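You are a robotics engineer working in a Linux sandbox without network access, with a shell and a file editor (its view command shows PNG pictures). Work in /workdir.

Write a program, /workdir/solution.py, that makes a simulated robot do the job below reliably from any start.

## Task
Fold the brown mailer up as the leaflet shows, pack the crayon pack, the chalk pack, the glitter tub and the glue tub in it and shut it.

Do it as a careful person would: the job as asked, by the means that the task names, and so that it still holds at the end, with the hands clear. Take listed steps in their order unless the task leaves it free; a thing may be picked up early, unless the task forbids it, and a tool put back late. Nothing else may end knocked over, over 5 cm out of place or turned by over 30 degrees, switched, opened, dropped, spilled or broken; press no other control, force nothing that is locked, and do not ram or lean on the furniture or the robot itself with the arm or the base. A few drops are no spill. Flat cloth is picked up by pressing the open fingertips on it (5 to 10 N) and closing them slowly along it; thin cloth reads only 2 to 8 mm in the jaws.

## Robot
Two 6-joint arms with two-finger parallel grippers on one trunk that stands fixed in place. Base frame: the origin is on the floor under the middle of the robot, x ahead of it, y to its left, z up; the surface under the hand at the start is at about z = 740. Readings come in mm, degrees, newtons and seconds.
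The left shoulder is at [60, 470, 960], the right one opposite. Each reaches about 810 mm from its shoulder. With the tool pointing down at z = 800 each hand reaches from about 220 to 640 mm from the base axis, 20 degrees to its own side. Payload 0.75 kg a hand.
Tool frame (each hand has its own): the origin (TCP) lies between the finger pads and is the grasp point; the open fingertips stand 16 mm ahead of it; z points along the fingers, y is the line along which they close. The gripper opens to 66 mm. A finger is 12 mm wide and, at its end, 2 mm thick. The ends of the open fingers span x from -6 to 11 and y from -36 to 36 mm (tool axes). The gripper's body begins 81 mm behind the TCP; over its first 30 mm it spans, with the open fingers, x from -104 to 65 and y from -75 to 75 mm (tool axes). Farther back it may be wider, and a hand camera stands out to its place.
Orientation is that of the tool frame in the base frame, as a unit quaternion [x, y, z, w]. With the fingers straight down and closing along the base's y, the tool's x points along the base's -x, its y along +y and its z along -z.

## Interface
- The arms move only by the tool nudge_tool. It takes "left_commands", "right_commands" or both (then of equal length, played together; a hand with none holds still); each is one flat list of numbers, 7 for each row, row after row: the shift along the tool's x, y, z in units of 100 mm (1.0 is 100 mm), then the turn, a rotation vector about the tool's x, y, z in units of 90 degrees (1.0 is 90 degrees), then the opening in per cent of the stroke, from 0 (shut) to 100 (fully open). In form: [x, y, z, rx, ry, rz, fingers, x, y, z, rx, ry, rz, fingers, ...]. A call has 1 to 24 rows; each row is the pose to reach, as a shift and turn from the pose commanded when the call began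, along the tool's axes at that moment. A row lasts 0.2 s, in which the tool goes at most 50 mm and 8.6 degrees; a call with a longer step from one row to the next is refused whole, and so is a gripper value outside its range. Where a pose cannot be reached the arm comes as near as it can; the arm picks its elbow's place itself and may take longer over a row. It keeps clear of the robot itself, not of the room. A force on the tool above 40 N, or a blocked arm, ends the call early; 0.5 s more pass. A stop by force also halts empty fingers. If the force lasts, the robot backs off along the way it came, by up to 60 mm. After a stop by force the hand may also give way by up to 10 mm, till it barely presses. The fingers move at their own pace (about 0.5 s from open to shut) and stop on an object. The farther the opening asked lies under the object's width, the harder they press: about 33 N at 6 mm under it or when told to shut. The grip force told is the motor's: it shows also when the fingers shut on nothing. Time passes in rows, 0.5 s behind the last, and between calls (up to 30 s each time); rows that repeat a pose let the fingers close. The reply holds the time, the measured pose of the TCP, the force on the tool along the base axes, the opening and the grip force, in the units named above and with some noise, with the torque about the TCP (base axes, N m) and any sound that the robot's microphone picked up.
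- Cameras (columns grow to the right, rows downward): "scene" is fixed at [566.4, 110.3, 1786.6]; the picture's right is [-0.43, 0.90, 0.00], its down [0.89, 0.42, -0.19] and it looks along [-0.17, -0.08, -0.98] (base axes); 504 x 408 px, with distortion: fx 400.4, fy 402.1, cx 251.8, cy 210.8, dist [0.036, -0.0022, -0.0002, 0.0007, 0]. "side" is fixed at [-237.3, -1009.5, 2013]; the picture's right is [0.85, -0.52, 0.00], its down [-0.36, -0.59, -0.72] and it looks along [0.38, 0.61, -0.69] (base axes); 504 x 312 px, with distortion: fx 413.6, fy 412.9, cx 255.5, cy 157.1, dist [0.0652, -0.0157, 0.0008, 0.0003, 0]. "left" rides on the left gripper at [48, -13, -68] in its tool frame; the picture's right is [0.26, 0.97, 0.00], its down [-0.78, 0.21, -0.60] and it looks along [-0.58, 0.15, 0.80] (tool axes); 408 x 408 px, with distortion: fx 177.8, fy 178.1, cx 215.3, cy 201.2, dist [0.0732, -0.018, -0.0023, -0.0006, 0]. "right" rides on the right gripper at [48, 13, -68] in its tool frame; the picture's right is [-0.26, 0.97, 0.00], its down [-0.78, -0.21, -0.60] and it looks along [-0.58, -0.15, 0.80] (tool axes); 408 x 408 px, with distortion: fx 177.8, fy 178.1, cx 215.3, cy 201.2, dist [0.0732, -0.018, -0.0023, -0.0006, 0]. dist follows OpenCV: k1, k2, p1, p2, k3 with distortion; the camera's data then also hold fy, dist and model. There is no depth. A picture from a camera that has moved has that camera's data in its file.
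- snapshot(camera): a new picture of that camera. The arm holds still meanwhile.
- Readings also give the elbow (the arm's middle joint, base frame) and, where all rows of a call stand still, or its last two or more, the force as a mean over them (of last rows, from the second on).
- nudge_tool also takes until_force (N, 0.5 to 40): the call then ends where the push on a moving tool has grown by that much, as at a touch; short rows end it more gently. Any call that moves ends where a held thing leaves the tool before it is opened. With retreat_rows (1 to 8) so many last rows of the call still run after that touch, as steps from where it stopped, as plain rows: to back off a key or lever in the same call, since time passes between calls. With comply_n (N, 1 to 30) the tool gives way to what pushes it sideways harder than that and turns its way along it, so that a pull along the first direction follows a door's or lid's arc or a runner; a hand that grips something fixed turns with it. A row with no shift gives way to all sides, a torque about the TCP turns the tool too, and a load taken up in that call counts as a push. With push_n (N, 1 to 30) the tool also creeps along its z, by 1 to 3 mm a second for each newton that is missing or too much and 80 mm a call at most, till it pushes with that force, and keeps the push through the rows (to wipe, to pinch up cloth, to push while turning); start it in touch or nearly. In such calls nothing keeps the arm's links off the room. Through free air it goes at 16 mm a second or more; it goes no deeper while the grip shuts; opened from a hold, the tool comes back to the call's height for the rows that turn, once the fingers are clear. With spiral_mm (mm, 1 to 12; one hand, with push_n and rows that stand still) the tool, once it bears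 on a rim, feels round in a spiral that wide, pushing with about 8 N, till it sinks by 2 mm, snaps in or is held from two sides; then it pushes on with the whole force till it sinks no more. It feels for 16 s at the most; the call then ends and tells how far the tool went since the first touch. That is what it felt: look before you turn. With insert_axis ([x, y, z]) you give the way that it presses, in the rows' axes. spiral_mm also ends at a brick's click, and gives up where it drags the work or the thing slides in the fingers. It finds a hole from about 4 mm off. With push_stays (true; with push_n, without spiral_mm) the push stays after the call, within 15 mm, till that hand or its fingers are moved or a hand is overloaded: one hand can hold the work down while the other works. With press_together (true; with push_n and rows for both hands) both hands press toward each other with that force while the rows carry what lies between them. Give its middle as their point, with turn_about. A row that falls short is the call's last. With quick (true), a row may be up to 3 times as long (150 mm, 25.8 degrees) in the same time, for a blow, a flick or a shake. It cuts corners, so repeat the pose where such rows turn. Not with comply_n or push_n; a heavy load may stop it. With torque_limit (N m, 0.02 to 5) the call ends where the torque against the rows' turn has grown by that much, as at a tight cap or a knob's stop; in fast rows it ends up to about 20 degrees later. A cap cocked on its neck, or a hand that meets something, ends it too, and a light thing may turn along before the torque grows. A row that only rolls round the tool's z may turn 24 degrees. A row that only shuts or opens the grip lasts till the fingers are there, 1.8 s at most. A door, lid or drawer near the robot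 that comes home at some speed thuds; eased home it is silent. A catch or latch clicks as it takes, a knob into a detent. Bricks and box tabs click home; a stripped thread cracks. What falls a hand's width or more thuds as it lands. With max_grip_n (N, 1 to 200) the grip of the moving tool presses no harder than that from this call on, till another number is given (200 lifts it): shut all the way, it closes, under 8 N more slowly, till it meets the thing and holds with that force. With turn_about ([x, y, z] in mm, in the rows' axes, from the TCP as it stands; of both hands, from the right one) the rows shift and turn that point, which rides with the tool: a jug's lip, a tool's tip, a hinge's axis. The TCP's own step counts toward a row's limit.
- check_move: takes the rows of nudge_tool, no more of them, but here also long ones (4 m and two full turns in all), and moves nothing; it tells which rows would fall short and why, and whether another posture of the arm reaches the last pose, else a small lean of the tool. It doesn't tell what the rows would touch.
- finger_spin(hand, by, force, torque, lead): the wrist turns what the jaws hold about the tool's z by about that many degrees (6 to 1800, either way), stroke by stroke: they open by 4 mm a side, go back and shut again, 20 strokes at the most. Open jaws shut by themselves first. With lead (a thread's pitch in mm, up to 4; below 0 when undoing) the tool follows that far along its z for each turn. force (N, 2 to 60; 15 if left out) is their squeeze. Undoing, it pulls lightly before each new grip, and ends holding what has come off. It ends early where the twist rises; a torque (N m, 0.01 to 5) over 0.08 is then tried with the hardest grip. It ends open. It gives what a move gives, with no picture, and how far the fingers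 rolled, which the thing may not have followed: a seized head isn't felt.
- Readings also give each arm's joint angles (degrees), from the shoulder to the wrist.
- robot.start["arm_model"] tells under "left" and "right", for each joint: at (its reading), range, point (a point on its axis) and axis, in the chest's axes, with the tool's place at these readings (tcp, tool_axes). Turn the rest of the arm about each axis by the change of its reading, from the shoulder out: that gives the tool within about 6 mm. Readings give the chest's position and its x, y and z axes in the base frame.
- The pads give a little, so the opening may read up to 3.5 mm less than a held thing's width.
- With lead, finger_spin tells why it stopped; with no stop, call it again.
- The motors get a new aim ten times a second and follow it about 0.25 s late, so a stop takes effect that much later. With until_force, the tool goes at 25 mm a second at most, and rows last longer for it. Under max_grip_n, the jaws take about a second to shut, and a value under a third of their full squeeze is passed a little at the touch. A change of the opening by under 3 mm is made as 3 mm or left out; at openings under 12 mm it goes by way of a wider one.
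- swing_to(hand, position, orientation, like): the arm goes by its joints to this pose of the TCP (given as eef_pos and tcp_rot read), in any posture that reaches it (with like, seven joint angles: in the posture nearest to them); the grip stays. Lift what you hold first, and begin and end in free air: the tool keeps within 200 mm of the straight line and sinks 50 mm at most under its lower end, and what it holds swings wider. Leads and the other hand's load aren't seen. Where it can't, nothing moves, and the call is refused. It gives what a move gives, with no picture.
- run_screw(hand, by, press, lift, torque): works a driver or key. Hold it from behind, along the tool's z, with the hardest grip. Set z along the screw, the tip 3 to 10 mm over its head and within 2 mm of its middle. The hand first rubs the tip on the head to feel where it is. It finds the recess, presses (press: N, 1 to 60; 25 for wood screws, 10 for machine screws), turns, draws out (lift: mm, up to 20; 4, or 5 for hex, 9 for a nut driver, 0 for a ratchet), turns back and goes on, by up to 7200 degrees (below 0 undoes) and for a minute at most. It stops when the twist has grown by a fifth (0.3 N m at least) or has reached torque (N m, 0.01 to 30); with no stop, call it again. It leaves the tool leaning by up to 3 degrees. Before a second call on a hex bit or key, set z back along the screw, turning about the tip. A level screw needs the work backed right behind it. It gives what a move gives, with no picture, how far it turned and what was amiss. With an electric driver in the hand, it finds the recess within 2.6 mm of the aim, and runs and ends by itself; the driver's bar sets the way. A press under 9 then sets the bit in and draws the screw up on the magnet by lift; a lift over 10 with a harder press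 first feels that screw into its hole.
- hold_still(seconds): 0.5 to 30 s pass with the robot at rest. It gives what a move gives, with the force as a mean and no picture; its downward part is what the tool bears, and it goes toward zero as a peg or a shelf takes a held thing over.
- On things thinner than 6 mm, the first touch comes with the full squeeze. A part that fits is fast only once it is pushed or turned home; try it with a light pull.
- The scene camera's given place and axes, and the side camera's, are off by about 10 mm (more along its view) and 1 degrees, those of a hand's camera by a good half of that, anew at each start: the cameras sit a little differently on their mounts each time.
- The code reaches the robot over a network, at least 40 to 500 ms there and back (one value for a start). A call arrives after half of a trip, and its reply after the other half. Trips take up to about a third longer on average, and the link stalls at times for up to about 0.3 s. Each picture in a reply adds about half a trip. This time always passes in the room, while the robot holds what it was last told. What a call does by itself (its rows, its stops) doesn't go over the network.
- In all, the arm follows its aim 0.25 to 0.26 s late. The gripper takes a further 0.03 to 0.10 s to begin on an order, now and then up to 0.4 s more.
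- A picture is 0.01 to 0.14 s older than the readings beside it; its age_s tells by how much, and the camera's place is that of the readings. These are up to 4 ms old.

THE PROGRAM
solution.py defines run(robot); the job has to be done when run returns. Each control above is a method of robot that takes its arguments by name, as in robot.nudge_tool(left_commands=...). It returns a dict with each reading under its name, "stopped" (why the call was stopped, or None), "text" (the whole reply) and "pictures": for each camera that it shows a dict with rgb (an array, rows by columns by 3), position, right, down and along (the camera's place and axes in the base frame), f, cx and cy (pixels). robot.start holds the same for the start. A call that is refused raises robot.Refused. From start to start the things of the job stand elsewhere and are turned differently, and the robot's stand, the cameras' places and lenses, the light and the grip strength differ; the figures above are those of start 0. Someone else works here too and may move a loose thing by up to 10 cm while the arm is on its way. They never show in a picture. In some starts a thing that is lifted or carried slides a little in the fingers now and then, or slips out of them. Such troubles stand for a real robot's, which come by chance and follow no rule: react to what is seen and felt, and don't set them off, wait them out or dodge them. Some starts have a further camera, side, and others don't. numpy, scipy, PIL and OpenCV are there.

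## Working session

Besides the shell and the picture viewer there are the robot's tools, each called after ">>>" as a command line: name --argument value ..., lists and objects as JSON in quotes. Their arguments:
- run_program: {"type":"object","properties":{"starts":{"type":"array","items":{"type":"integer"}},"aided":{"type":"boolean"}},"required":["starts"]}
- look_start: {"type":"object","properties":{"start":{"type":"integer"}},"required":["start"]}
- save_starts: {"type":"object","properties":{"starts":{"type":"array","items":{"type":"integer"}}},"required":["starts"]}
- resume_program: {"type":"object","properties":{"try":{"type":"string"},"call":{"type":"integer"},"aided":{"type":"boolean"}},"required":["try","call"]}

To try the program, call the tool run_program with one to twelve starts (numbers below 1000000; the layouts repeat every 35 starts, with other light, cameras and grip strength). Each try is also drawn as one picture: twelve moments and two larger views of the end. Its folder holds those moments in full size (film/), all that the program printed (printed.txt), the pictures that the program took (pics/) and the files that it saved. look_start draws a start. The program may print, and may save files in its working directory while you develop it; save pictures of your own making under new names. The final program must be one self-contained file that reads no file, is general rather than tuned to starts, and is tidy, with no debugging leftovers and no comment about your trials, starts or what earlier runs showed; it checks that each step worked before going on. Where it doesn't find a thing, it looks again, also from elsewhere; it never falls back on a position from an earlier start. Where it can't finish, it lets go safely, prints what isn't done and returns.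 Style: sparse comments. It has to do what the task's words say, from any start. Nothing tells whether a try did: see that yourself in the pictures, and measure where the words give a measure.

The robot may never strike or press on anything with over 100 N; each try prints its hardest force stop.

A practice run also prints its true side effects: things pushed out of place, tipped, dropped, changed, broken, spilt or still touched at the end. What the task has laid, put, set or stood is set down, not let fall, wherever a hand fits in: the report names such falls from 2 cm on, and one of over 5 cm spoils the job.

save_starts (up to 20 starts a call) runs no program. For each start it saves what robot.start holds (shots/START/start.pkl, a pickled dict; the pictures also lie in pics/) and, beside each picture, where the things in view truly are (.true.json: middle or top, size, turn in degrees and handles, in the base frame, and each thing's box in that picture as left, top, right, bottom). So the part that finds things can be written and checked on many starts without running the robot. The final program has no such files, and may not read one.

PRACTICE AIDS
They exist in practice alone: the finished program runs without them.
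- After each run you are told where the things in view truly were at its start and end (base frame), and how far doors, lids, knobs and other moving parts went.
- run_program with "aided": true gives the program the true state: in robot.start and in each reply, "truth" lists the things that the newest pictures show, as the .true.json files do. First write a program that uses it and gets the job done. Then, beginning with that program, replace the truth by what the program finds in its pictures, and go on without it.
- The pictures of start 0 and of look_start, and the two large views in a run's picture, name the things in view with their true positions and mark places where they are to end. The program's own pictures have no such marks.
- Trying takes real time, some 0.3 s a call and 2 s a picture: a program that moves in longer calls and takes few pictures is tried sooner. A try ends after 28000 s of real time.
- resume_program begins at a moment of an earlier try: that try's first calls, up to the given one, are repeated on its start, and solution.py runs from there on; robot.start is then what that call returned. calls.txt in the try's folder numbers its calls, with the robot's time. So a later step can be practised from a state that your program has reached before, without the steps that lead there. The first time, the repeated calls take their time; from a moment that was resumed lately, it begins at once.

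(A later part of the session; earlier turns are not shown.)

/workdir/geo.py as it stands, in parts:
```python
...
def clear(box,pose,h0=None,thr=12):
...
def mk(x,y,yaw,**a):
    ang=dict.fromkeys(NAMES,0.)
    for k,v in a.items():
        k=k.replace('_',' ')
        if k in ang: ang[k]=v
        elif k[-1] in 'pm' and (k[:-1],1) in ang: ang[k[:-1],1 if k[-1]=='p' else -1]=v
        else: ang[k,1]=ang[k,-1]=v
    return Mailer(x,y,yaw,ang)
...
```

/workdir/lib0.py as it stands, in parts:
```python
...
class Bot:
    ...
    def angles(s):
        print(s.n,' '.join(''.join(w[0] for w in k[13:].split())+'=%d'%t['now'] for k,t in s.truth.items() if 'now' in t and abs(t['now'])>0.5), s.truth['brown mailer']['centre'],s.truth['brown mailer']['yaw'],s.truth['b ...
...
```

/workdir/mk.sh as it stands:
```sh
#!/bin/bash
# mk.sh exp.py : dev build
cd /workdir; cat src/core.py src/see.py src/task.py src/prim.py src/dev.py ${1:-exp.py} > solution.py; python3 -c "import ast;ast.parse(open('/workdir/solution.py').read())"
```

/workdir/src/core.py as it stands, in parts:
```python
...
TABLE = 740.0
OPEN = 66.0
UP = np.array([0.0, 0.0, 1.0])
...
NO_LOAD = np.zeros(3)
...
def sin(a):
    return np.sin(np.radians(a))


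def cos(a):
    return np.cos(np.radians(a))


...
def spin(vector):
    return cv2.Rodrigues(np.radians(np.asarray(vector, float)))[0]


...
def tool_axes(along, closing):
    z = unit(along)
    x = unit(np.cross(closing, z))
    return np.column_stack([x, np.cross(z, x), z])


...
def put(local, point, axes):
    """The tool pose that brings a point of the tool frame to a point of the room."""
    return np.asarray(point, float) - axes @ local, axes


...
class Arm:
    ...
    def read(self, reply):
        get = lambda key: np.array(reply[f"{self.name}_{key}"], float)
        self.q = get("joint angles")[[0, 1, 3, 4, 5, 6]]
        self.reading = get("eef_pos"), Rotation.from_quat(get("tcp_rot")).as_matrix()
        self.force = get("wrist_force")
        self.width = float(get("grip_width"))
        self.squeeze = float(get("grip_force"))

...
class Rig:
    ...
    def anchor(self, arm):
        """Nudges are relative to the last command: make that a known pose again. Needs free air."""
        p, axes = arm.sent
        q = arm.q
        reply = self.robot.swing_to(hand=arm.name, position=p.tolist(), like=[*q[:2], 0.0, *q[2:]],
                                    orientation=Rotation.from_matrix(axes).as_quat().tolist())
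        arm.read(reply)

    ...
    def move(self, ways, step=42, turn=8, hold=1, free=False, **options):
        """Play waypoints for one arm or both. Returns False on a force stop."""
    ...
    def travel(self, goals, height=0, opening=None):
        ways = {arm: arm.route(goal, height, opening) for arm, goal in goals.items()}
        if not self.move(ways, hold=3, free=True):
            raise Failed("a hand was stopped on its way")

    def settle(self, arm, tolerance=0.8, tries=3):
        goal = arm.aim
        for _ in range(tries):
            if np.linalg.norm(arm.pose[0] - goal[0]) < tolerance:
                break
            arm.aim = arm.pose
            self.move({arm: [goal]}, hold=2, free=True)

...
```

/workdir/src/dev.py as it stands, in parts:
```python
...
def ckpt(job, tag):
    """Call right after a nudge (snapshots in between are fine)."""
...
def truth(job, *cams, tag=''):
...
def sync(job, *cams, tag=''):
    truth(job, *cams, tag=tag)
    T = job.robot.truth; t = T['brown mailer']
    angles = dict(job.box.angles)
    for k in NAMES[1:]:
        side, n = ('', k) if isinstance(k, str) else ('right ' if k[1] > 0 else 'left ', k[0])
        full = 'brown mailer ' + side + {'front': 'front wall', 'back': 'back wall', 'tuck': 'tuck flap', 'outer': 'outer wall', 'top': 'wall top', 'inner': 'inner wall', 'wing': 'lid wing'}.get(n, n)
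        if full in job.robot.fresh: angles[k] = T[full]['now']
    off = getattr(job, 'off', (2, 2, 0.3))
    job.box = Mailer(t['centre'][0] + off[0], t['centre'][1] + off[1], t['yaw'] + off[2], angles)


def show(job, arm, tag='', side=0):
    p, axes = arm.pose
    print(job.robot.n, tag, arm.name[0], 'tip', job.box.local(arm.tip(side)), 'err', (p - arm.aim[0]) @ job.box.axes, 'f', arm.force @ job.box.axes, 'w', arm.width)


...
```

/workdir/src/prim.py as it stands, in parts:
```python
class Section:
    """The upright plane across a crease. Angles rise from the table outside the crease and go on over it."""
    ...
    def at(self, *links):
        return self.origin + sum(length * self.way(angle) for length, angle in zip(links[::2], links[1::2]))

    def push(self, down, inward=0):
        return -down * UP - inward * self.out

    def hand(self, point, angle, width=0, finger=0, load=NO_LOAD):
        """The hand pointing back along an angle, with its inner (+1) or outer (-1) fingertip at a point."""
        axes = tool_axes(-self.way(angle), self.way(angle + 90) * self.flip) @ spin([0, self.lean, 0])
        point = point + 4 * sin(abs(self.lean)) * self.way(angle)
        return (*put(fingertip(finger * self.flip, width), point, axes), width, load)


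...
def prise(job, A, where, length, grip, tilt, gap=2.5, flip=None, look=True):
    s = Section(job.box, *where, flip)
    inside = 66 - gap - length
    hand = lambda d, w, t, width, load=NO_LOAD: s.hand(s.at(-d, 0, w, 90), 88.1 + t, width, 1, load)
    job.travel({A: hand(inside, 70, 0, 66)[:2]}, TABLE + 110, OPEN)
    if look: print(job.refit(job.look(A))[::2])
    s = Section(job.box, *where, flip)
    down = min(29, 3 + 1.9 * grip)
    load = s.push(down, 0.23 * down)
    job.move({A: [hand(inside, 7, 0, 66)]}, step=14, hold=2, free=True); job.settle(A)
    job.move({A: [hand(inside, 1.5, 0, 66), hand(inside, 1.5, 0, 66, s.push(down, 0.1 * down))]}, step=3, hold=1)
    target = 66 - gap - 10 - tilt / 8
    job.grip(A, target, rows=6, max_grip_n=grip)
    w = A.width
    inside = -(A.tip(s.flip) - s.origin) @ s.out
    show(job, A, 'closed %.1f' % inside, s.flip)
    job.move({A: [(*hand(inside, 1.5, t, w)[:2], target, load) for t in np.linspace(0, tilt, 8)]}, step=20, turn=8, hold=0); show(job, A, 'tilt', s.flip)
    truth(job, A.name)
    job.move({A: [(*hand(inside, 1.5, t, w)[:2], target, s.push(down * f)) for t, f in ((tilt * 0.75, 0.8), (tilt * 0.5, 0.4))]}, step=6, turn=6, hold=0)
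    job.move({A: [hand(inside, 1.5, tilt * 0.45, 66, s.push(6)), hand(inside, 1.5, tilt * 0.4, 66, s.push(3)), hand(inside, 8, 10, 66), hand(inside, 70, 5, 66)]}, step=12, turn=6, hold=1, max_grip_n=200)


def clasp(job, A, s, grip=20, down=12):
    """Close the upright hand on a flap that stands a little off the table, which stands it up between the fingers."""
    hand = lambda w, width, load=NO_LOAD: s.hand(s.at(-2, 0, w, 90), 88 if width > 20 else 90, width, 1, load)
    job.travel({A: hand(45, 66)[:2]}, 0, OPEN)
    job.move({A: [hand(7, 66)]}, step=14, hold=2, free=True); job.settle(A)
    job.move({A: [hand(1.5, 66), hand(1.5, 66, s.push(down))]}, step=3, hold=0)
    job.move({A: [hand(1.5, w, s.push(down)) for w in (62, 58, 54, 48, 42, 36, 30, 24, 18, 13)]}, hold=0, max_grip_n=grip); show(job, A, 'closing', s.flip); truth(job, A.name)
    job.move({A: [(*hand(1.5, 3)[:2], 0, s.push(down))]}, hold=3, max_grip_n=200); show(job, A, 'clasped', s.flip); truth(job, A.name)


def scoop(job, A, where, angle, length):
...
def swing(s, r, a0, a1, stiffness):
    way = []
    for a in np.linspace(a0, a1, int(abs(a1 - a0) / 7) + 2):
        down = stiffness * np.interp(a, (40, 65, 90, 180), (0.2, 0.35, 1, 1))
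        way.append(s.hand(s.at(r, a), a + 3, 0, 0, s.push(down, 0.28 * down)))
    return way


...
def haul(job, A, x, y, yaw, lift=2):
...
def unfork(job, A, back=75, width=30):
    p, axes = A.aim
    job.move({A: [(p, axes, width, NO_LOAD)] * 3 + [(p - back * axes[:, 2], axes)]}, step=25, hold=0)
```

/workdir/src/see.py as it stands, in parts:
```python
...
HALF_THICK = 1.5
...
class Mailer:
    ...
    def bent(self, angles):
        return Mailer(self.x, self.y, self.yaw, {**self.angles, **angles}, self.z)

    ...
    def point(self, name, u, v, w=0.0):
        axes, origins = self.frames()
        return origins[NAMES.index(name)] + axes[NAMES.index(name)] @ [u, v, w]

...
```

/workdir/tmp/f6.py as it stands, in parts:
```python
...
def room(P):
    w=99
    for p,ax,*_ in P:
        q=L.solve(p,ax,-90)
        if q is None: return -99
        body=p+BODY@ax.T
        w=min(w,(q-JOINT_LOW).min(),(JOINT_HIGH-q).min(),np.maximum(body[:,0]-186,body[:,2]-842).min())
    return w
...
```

>>> resume_program --try "031_start27" --call 97 --aided true

```text
start 27: the program ran to its end; ended at 248 s after 31 calls; force stops 0; side effects: kit box right dust is still touched; kit box right back ear is still touched; kit box right side is still touched; kit box left inner is still touched; picture: runs/038_start27/film.png
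truly, at the start (base frame, mm): brown mailer middle [369.0, 146.0, 741.0], turned -89.0 degrees; crayon pack middle [561.0, -310.0, 753.0], turned -171.0 degrees; brown mailer inside top [373.0, 146.0, 743.0], turned -89.0 degrees; chalk pack middle [481.0, -317.0, 753.0], turned -176.0 degrees; glitter tub middle [551.0, -210.0, 756.0], turned -174.0 degrees; glue tub middle [472.0, -218.0, 756.0], turned -174.0 degrees; brown mailer right outer wall middle [371.0, 11.0, 741.0], turned to 0.0 degrees (shut 90.0, open 0.0); brown mailer right wall top middle [372.0, -23.0, 741.0], turned to 0.0 degrees (shut 90.0, open 0.0); brown mailer right front ear middle [280.0, 17.0, 741.0], turned to -0.0 degrees (shut 90.0, open 0.0); brown mailer right inner wall middle [373.0, -58.0, 741.0], turned to 0.0 degrees (shut 90.0, open 0.0); brown mailer right back ear middle [463.0, 21.0, 741.0], turned to 0.0 degrees (shut 90.0, open 0.0); brown mailer front wall middle [276.0, 145.0, 741.0], turned to 0.0 degrees (shut 90.0, open 0.0); brown mailer back wall middle [462.0, 148.0, 741.0], turned to -0.0 degrees (shut 90.0, open 0.0); brown mailer right lid wing middle [556.0, 34.0, 741.0], turned to 0.0 degrees (shut 90.0, open 0.0); brown mailer lid middle [553.0, 150.0, 741.0], turned to -0.0 degrees (shut 90.0, open 0.0); brown mailer left outer wall middle [366.0, 281.0, 741.0], turned to 0.0 degrees (shut 90.0, open 0.0)
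truly, at the end (base frame, mm): brown mailer middle [363.0, 290.0, 800.0], turned -16.0 degrees; crayon pack middle [561.0, -310.0, 753.0], turned -171.0 degrees; brown mailer inside top [364.0, 295.0, 800.0], turned -16.0 degrees; chalk pack middle [481.0, -317.0, 753.0], turned -176.0 degrees; glitter tub middle [551.0, -210.0, 756.0], turned -174.0 degrees; glue tub middle [472.0, -218.0, 756.0], turned -174.0 degrees; brown mailer right back ear middle [510.0, 342.0, 814.0], turned to -3.1 degrees (shut 90.0, open 0.0); brown mailer right lid wing middle [523.0, 435.0, 815.0], turned to 0.5 degrees (shut 90.0, open 0.0); brown mailer right outer wall middle [489.0, 254.0, 830.0], turned to -5.9 degrees (shut 90.0, open 0.0); brown mailer right wall top middle [522.0, 244.0, 836.0], turned to 0.0 degrees (shut 90.0, open 0.0); brown mailer back wall middle [392.0, 376.0, 783.0], turned to 18.6 degrees (shut 90.0, open 0.0); brown mailer right inner wall middle [555.0, 234.0, 841.0], turned to 0.0 degrees (shut 90.0, open 0.0); brown mailer lid middle [416.0, 464.0, 786.0], turned to -0.1 degrees (shut 90.0, open 0.0); brown mailer right front ear middle [454.0, 202.0, 878.0], turned to -1.3 degrees (shut 90.0, open 0.0); brown mailer front wall middle [335.0, 236.0, 848.0], turned to 71.2 degrees (shut 90.0, open 0.0); brown mailer tuck flap middle [436.0, 548.0, 795.0], turned to 16.3 degrees (shut 90.0, open 0.0)
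truly, parts that move: brown mailer right outer wall turns from 90 (shut) to 0 (open) degrees: 0 at the start, -6 to 0.4 on the way, -5.9 at the end; brown mailer right wall top turns from 90 (shut) to 0 (open) degrees: 0 at the start, 0 to 0 on the way, 0 at the end; brown mailer right front ear turns from 90 (shut) to 0 (open) degrees: -0 at the start, -1.3 to -0 on the way, -1.3 at the end; brown mailer right inner wall turns from 90 (shut) to 0 (open) degrees: 0 at the start, 0 to 0 on the way, 0 at the end; brown mailer right back ear turns from 90 (shut) to 0 (open) degrees: 0 at the start, -3.2 to 3.7 on the way, -3.1 at the end; brown mailer front wall turns from 90 (shut) to 0 (open) degrees: 0 at the start, 0 to 71.7 on the way, 71.2 at the end; brown mailer back wall turns from 90 (shut) to 0 (open) degrees: -0 at the start, -0 to 51.4 on the way, 18.6 at the end; brown mailer right lid wing turns from 90 (shut) to 0 (open) degrees: 0 at the start, 0 to 0.6 on the way, 0.5 at the end
resumed front up gap 0.2
100  rfe=-1 rbe=1 fw=72 lfe=-1 | [365.0, 305.0, 742.0] -16.0 0
(array([-2. ,  2. , -0.3,  0.2, -0. , -0.1,  0. ]), 51)
106 closed 10.0 l tip [ -1.9 234.3   0.3] err [-1.8 -1.4 -3.1] f [-5.6  0.5 34.1] w 64.8
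107 tilt l tip [ -1.8 234.1   2.5] err [-2. -2. -3.] f [ 3.2  7.  29.4] w 58.1
108  rbe=1 rlw=1 tf=50 | [367.0, 301.0, 742.0] -15.0 0
112 set rbe=1 rlw=1 tf=16 | [366.0, 291.0, 742.0] -15.0 0
CKPT tuck prised call 113 t 220
(array([ 1.6,  0.3,  0.1, -0.9, -0.4, -0.3, -0. ]), 65)
121 closed 2.7 l tip [108.1  58.8   1.7] err [-0.1 -1.4 -1.5] f [-0.1  2.9 33.5] w 62.6
122 tilt l tip [107.4  62.3   3.7] err [-0.3  2.3 -1.9] f [-7.1 12.4 34.5] w 56.2
123  rfe=-1 rbe=4 fw=71 bw=51 rlw=1 tf=16 | [366.0, 288.0, 742.0] -14.0 0
127 set row=-6 rfe=-1 rbe=-3 fw=71 bw=19 tf=16 | [363.0, 291.0, 800.0] -16.0 22
CKPT back prised call 128 t 248
```

```bash
cd /workdir
python3 - <<'EOF'
s=open('src/prim.py').read()
i=s.index("    job.move({A: [(*hand(inside, 1.5, t, w)[:2], target, s.push(down * f))"); j=s.index('def clasp(')
s=s[:i]+'''    wide = min(OPEN, A.width + 7)
    p, axes = hand(inside, 1.5, tilt - 8, wide)[:2]
    job.move({A: [(p, axes, wide, s.push(down / 2)), (p, axes, wide, NO_LOAD), (p - 25 * axes[:, 2], axes), hand(inside + 10, 70, 15, wide)]}, step=14, turn=7, hold=1, max_grip_n=200)


'''+s[j:]
open('src/prim.py','w').write(s)
s=open('src/dev.py').read()
s=s.replace("    off = getattr(job, 'off'","    angles['floor'] = t['tilt']\n    off = getattr(job, 'off'")
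open('src/dev.py','w').write(s)
EOF
cat > exp.py <<'EOF'
def raise_back(job, A):
    b = job.box
    s = Section(b, 0, 61.5, (0, 1))
    edge = b.point('tuck', 0, 298.7, -1.5) - s.origin
    reach, height = edge @ s.out, edge[2] + HALF_THICK
    low = lambda d, w: s.hand(s.at(reach - d, 0, w - HALF_THICK, 90), 42, 30, -1)
    under, depth = max(1.5, height - 14), min(height - 3.5, 12)
    job.travel({A: low(-12, under + 10)[:2]}, TABLE + 110, 30); job.settle(A)
    job.move({A: [low(-6, under), low(depth, under)]}, step=6, hold=1); show(job, A, 'under %.1f' % height, -s.flip); truth(job, 'left')
    hold = lambda lid, tuck, width: s.hand(s.at(183, lid, 50 - 1.3 * depth, tuck), tuck + 2, width)
    p = s.at(reach - depth + 2, 0, under + 6, 90)
    job.move({A: [s.hand(p, 42, 12), s.hand(p + 4 * UP, 42, 0)]}, step=3, hold=3); show(job, A, 'gripped')
    job.move({A: [hold(12, 40, 0), hold(26, 28, 0)]}, step=20, hold=1); truth(job, 'left')
    job.move({A: [hold(26, 28, 18)] * 2 + [s.hand(s.at(148, 26), 28, 18), s.hand(s.at(148, 26), 28, 0)]}, step=12, hold=3); show(job, A, 'deep'); truth(job, 'left', 'scene')
    ckpt(job, 'lid forked')


def fold_back(job, A):
    s = Section(job.box, 0, 61.5, (0, 1))
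    pose = lambda a, n=0: s.hand(s.at(63, a, 85, min(a, 150), -1.5 if n else 0, 90), min(a + 2, 151), 0, 0, s.push(n))
    for part in (range(33, 70, 7), range(75, 111, 7), range(117, 140, 7), range(144, 161, 4)):
        job.move({A: [pose(a, np.interp(a, (40, 90, 130), (0.5, 6, 3))) for a in part]}, step=25, hold=1); show(job, A); truth(job, 'left')
    job.move({A: [pose(a) for a in range(150, 84, -8)]}, step=30, hold=1); truth(job, 'left')
    unfork(job, A, 105)


def experiment(job, tag):
    L, R = job.arms
    job.anchor(L)
    if tag != 'lid forked':
        sync(job, 'left', 'scene')
    if tag == 'tuck prised':
        prise(job, L, (108, 61.5, (0, 1)), 60, 15, 54, gap=3.2)
        sync(job, 'left', 'scene', tag='set'); ckpt(job, 'back prised'); tag = 'back prised'
    if tag == 'back prised':
        raise_back(job, L)
    fold_back(job, L)
    sync(job, 'left', 'scene', tag='set'); ckpt(job, 'back up')
EOF
./mk.sh; cat > tmp/c.py <<'EOF'
exec(open('/workdir/geo.py').read())
b=mk(365,290,-16,front=72); s = Section(b, 0, 61.5, (0, 1))
pose = lambda a, n=0: s.hand(s.at(63, a, 85, min(a, 150), -1.5 if n else 0, 90), min(a + 2, 151), 0, 0, s.push(n))
print([round(L.room([pose(a)])) for a in range(26,161,10)], s.flip)
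print(clear(b,pose(160)), '|', clear(b,pose(26)))
print(L.room([s.hand(s.at(200,0,0,90),42,30,-1)]), L.room([s.hand(s.at(255,86),88,30)]))
EOF
python3 tmp/c.py
```

```text
[24, 34, 43, 51, 58, 55, 54, 56, 57, 51, 43, 34, 24, 20] -1
 | 
19.684033372655875 43.62308154412439
```

>>> resume_program --try "038_start27" --call 113 --aided true

```text
start 27: the program ran to its end; ended at 286 s after 44 calls; force stops 0; side effects: none; picture: runs/039_start27/film.png
truly, at the start (base frame, mm): brown mailer middle [369.0, 146.0, 741.0], turned -89.0 degrees; crayon pack middle [561.0, -310.0, 753.0], turned -171.0 degrees; brown mailer inside top [373.0, 146.0, 743.0], turned -89.0 degrees; chalk pack middle [481.0, -317.0, 753.0], turned -176.0 degrees; glitter tub middle [551.0, -210.0, 756.0], turned -174.0 degrees; glue tub middle [472.0, -218.0, 756.0], turned -174.0 degrees; brown mailer right outer wall middle [371.0, 11.0, 741.0], turned to 0.0 degrees (shut 90.0, open 0.0); brown mailer right wall top middle [372.0, -23.0, 741.0], turned to 0.0 degrees (shut 90.0, open 0.0); brown mailer right front ear middle [280.0, 17.0, 741.0], turned to -0.0 degrees (shut 90.0, open 0.0); brown mailer right inner wall middle [373.0, -58.0, 741.0], turned to 0.0 degrees (shut 90.0, open 0.0); brown mailer right back ear middle [463.0, 21.0, 741.0], turned to 0.0 degrees (shut 90.0, open 0.0); brown mailer front wall middle [276.0, 145.0, 741.0], turned to 0.0 degrees (shut 90.0, open 0.0); brown mailer back wall middle [462.0, 148.0, 741.0], turned to -0.0 degrees (shut 90.0, open 0.0); brown mailer right lid wing middle [556.0, 34.0, 741.0], turned to 0.0 degrees (shut 90.0, open 0.0); brown mailer lid middle [553.0, 150.0, 741.0], turned to -0.0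 degrees (shut 90.0, open 0.0); brown mailer left outer wall middle [366.0, 281.0, 741.0], turned to 0.0 degrees (shut 90.0, open 0.0)
truly, at the end (base frame, mm): brown mailer middle [339.0, 131.0, 742.0], turned -10.0 degrees; crayon pack middle [561.0, -310.0, 753.0], turned -171.0 degrees; brown mailer inside top [339.0, 135.0, 743.0], turned -10.0 degrees; chalk pack middle [481.0, -317.0, 753.0], turned -176.0 degrees; glitter tub middle [551.0, -210.0, 756.0], turned -174.0 degrees; glue tub middle [472.0, -218.0, 756.0], turned -174.0 degrees; brown mailer tuck flap middle [376.0, 353.0, 853.0], turned to 49.2 degrees (shut 90.0, open 0.0); brown mailer lid middle [367.0, 301.0, 793.0], turned to 16.6 degrees (shut 90.0, open 0.0); brown mailer right lid wing middle [481.0, 282.0, 793.0], turned to 0.5 degrees (shut 90.0, open 0.0); brown mailer left lid wing middle [254.0, 321.0, 793.0], turned to 0.4 degrees (shut 90.0, open 0.0); brown mailer back wall middle [354.0, 222.0, 751.0], turned to 16.7 degrees (shut 90.0, open 0.0); brown mailer right back ear middle [479.0, 199.0, 750.0], turned to 0.5 degrees (shut 90.0, open 0.0); brown mailer left back ear middle [228.0, 241.0, 751.0], turned to 1.0 degrees (shut 90.0, open 0.0); brown mailer right outer wall middle [472.0, 109.0, 742.0], turned to 0.5 degrees (shut 90.0, open 0.0); brown mailer left outer wall middle [206.0, 153.0, 741.0], turned to -0.7 degrees (shut 90.0, open 0.0); brown mailer front wall middle [326.0, 54.0, 768.0], turned to 58.8 degrees (shut 90.0, open 0.0)
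truly, parts that move: brown mailer right outer wall turns from 90 (shut) to 0 (open) degrees: 0 at the start, 0 to 1.6 on the way, 0.5 at the end; brown mailer right wall top turns from 90 (shut) to 0 (open) degrees: 0 at the start, -0.2 to 0 on the way, -0 at the end; brown mailer right front ear turns from 90 (shut) to 0 (open) degrees: -0 at the start, -1.3 to -0 on the way, -1.2 at the end; brown mailer right inner wall turns from 90 (shut) to 0 (open) degrees: 0 at the start, -0.1 to 0 on the way, -0.1 at the end; brown mailer right back ear turns from 90 (shut) to 0 (open) degrees: 0 at the start, 0 to 3.5 on the way, 0.5 at the end; brown mailer front wall turns from 90 (shut) to 0 (open) degrees: 0 at the start, 0 to 76.8 on the way, 58.8 at the end; brown mailer back wall turns from 90 (shut) to 0 (open) degrees: -0 at the start, -0 to 51 on the way, 16.7 at the end; brown mailer right lid wing turns from 90 (shut) to 0 (open) degrees: 0 at the start, 0 to 0.6 on the way, 0.5 at the end
resumed tuck prised gap 0.2
116  rbe=1 rlw=1 tf=16 | [366.0, 291.0, 742.0] -15.0 0
(array([ 1.7,  0.1,  0.1, -0.6, -0.4, -0.2, -0. ]), 65)
124 closed 2.7 l tip [108.6  58.8   1.6] err [ 0.2 -1.4 -1.6] f [-0.2  3.8 30.6] w 62.5
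125 tilt l tip [107.6  62.6   3.6] err [-0.2  2.9 -2.1] f [-7.5 13.2 34.1] w 56.2
126  rfe=-1 rbe=4 fw=71 bw=51 rlw=1 tf=16 | [366.0, 288.0, 742.0] -14.0 0
129 set rfe=-1 rbe=1 fw=71 bw=14 l=-2 tf=17 | [364.0, 264.0, 756.0] -12.0 13
CKPT back prised call 130 t 248
135 under 16.1 l tip [  0.9 284.5   2.1] err [ 0.9 -0.4 -0. ] f [ 9.5  9.4 -8.6] w 30.2
136  rbe=1 bw=14 l=-2 tf=17 | [364.0, 264.0, 756.0] -12.0 13
137 gripped l tip [  2.9 285.1  16.2] err [ 2.9 -1.7  2.5] f [ 6.   4.8 -4.8] w 5.0
139  rbe=1 bw=18 l=-1 tf=10 | [360.0, 249.0, 746.0] -12.0 4
140 deep l tip [  0.8 194.7  66.6] err [0.8 0.1 0.3] f [-1.  -0.   2.4] w 1.8
142  rbe=1 bw=20 l=-2 tf=10 | [355.0, 226.0, 743.0] -11.0 1
CKPT lid forked call 143 t 269
144  l tip [ -0.3 116.5 136.5] err [-0.3 -0.4 -0.8] f [11.3  2.5 -2.4] w 1.8
145  rbe=1 bw=26 l=3 tf=30 | [345.0, 179.0, 753.0] -11.0 10
146  l tip [ -0.1  13.7 139.2] err [0.1 3.  0.2] f [-6.8  6.5  2.1] w 2.0
147  rbe=1 fw=77 bw=41 l=13 tf=55 | [330.0, 100.0, 742.0] -10.0 0
148  l tip [ 10.2 -30.9 101.9] err [10.6 17.6  2.8] f [-2.3 15.2  7.6] w 1.8
149  bw=17 l=25 tf=96 | [323.0, 27.0, 742.0] -11.0 0
150  l tip [ 15.6 -53.2  74.3] err [16.2 18.2 10.1] f [-2.9 15.5 19.5] w 2.3
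151  bw=8 l=37 low=-1 tf=108 | [325.0, -6.0, 751.0] -10.0 9
153  row=2 bw=19 l=16 low=-7 lbe=1 tf=42 | [337.0, 140.0, 760.0] -9.0 12
156 set fw=59 bw=17 l=17 low=-1 lbe=1 tf=49 | [339.0, 131.0, 742.0] -10.0 0
CKPT back up call 157 t 286
```

```bash
cd /workdir
cat >> src/prim.py <<'EOF'


def pin_pose(m, side, u, v, w, lean=35):
    axes = tool_axes(-UP * cos(lean) - side * m.u * sin(lean), m.v)
    if axes[2, 0] > 0:
        axes = axes @ spin([0, 0, 180])
    return put(np.array([9.3, 0, 16]), m(side * u, v, w), axes)


def pin(job, A, side, u, v, w=3, force=12, width=60):
    job.travel({A: pin_pose(job.box, side, u, v, w + 45)}, TABLE + 150, width)
    job.move({A: [pin_pose(job.box, side, u, v, w + 6)]}, step=14, hold=2, free=True); job.settle(A, 1.5)
    job.move({A: [pin_pose(job.box, side, u, v, w - 1), (*pin_pose(job.box, side, u, v, w - 1), None, -force * UP)]}, step=3, hold=1)


def unpin(job, A):
    p, axes = A.aim
    job.move({A: [(p, axes, None, NO_LOAD), (p + 15 * UP, axes), (p + 15 * UP - 130 * axes[:, 2], axes)]}, step=30, hold=0)
EOF
cat > exp.py <<'EOF'
def lid_poses(box, r, flip):
    s = Section(box, 0, 61.5, (0, 1), flip)
    pose = lambda a, h, n=0: s.hand(s.at(183, a, r, h, -1.5 if n else 0, 90), h + 3, 0, 0, s.push(n))
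    up = [pose(a, np.interp(a, (0, 60, 98), (80, 84, 96))) for a in range(7, 92, 7)] + [pose(98, 96, 8)]
    over = [pose(a, np.interp(a, (98, 152), (96, 138)), np.interp(a, (98, 120, 150), (8, 5, 3))) for a in range(104, 153, 6)]
    back = [pose(a, np.interp(a, (80, 152), (90, 138))) for a in range(144, 79, -8)]
    return up, over, back


def experiment(job, tag):
    L, R = job.arms
    job.anchor(L); job.anchor(R)
    if tag == 'tuck prised':
        sync(job, 'left', 'scene')
        s, job.r = scoop(job, L, (0, 244.3, (0, 1)), job.box.angles['tuck'], 54.4); job.flip = s.flip
        job.move({L: swing(s, job.r, 42, 80, 3)}, hold=1); truth(job, 'left', tag='r %.0f' % job.r)
        job.box = job.box.bent({'tuck': 80})
        haul(job, L, 320, 250, -90, lift=5); print(job.box.x, job.box.y); truth(job, 'scene', 'left'); ckpt(job, 'at S1')
    pin(job, R, 1, 150, -8); show(job, R, 'pin')
    up, over, back = lid_poses(job.box, job.r, job.flip)
    for part in (up[:3], up[3:8], up[8:]):
        job.move({L: part}, step=25, hold=1); show(job, L); truth(job, 'left', 'scene')
    unpin(job, R)
    for part in (over[:4], over[4:]):
        job.move({L: part}, step=25, hold=1); show(job, L); truth(job, 'left', 'scene')
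    job.move({L: back}, step=30, hold=1)
    unfork(job, L, 45)
    sync(job, 'left', 'scene', tag='set'); ckpt(job, 'back up')
EOF
./mk.sh; cat > tmp/c.py <<'EOF'
exec(open('/workdir/geo.py').read())
for x,y in ((320,250),(340,310),(340,215)):
  b=mk(x,y,-90,front=72)
  print([round(L.room([p])) for part in lid_poses(b,36,-1) for p in part], R.room([pin_pose(b,1,150,-8,w) for w in (2,48)]))
b=mk(320,250,-90,front=72,back=98); print(clear(b,(*pin_pose(b,1,150,-8,2),60),8))
EOF
python3 tmp/c.py
```

```text
[11, 15, 18, 22, 26, 31, 35, 39, 42, 46, 49, 52, 55, 58, 55, 51, 46, 41, 36, 33, 30, 28, 9, 28, 31, 35, 41, 48, 51, 56, 56, 50] 16.312185594009534
[12, 15, 19, 23, 27, 32, 36, 41, 43, 47, 50, 53, 56, 58, 53, 47, 40, 34, 28, 23, 19, 16, 9, 17, 21, 27, 34, 42, 48, 54, 58, 51] 2.0577069051661283
[-1, -1, -1, 9, 16, 21, 26, 31, 37, 42, 45, 49, 53, 56, 57, 52, 49, 46, 44, 40, 37, 35, 9, 35, 38, 43, 46, 49, 53, 58, 54, 47] 19.565105604453464
f+/table 8, f-/table 8
```

```bash
cd /workdir && cat exp.py
```

```text
def lid_poses(box, r, flip):
    s = Section(box, 0, 61.5, (0, 1), flip)
    pose = lambda a, h, n=0: s.hand(s.at(183, a, r, h, -1.5 if n else 0, 90), h + 3, 0, 0, s.push(n))
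    up = [pose(a, np.interp(a, (0, 60, 98), (80, 84, 96))) for a in range(7, 92, 7)] + [pose(98, 96, 8)]
    over = [pose(a, np.interp(a, (98, 152), (96, 138)), np.interp(a, (98, 120, 150), (8, 5, 3))) for a in range(104, 153, 6)]
    back = [pose(a, np.interp(a, (80, 152), (90, 138))) for a in range(144, 79, -8)]
    return up, over, back


def experiment(job, tag):
    L, R = job.arms
    job.anchor(L); job.anchor(R)
    if tag == 'tuck prised':
        sync(job, 'left', 'scene')
        s, job.r = scoop(job, L, (0, 244.3, (0, 1)), job.box.angles['tuck'], 54.4); job.flip = s.flip
        job.move({L: swing(s, job.r, 42, 80, 3)}, hold=1); truth(job, 'left', tag='r %.0f' % job.r)
        job.box = job.box.bent({'tuck': 80})
        haul(job, L, 320, 250, -90, lift=5); print(job.box.x, job.box.y); truth(job, 'scene', 'left'); ckpt(job, 'at S1')
    pin(job, R, 1, 150, -8); show(job, R, 'pin')
    up, over, back = lid_poses(job.box, job.r, job.flip)
    for part in (up[:3], up[3:8], up[8:]):
        job.move({L: part}, step=25, hold=1); show(job, L); truth(job, 'left', 'scene')
    unpin(job, R)
    for part in (over[:4], over[4:]):
        job.move({L: part}, step=25, hold=1); show(job, L); truth(job, 'left', 'scene')
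    job.move({L: back}, step=30, hold=1)
    unfork(job, L, 45)
    sync(job, 'left', 'scene', tag='set'); ckpt(job, 'back up')
```

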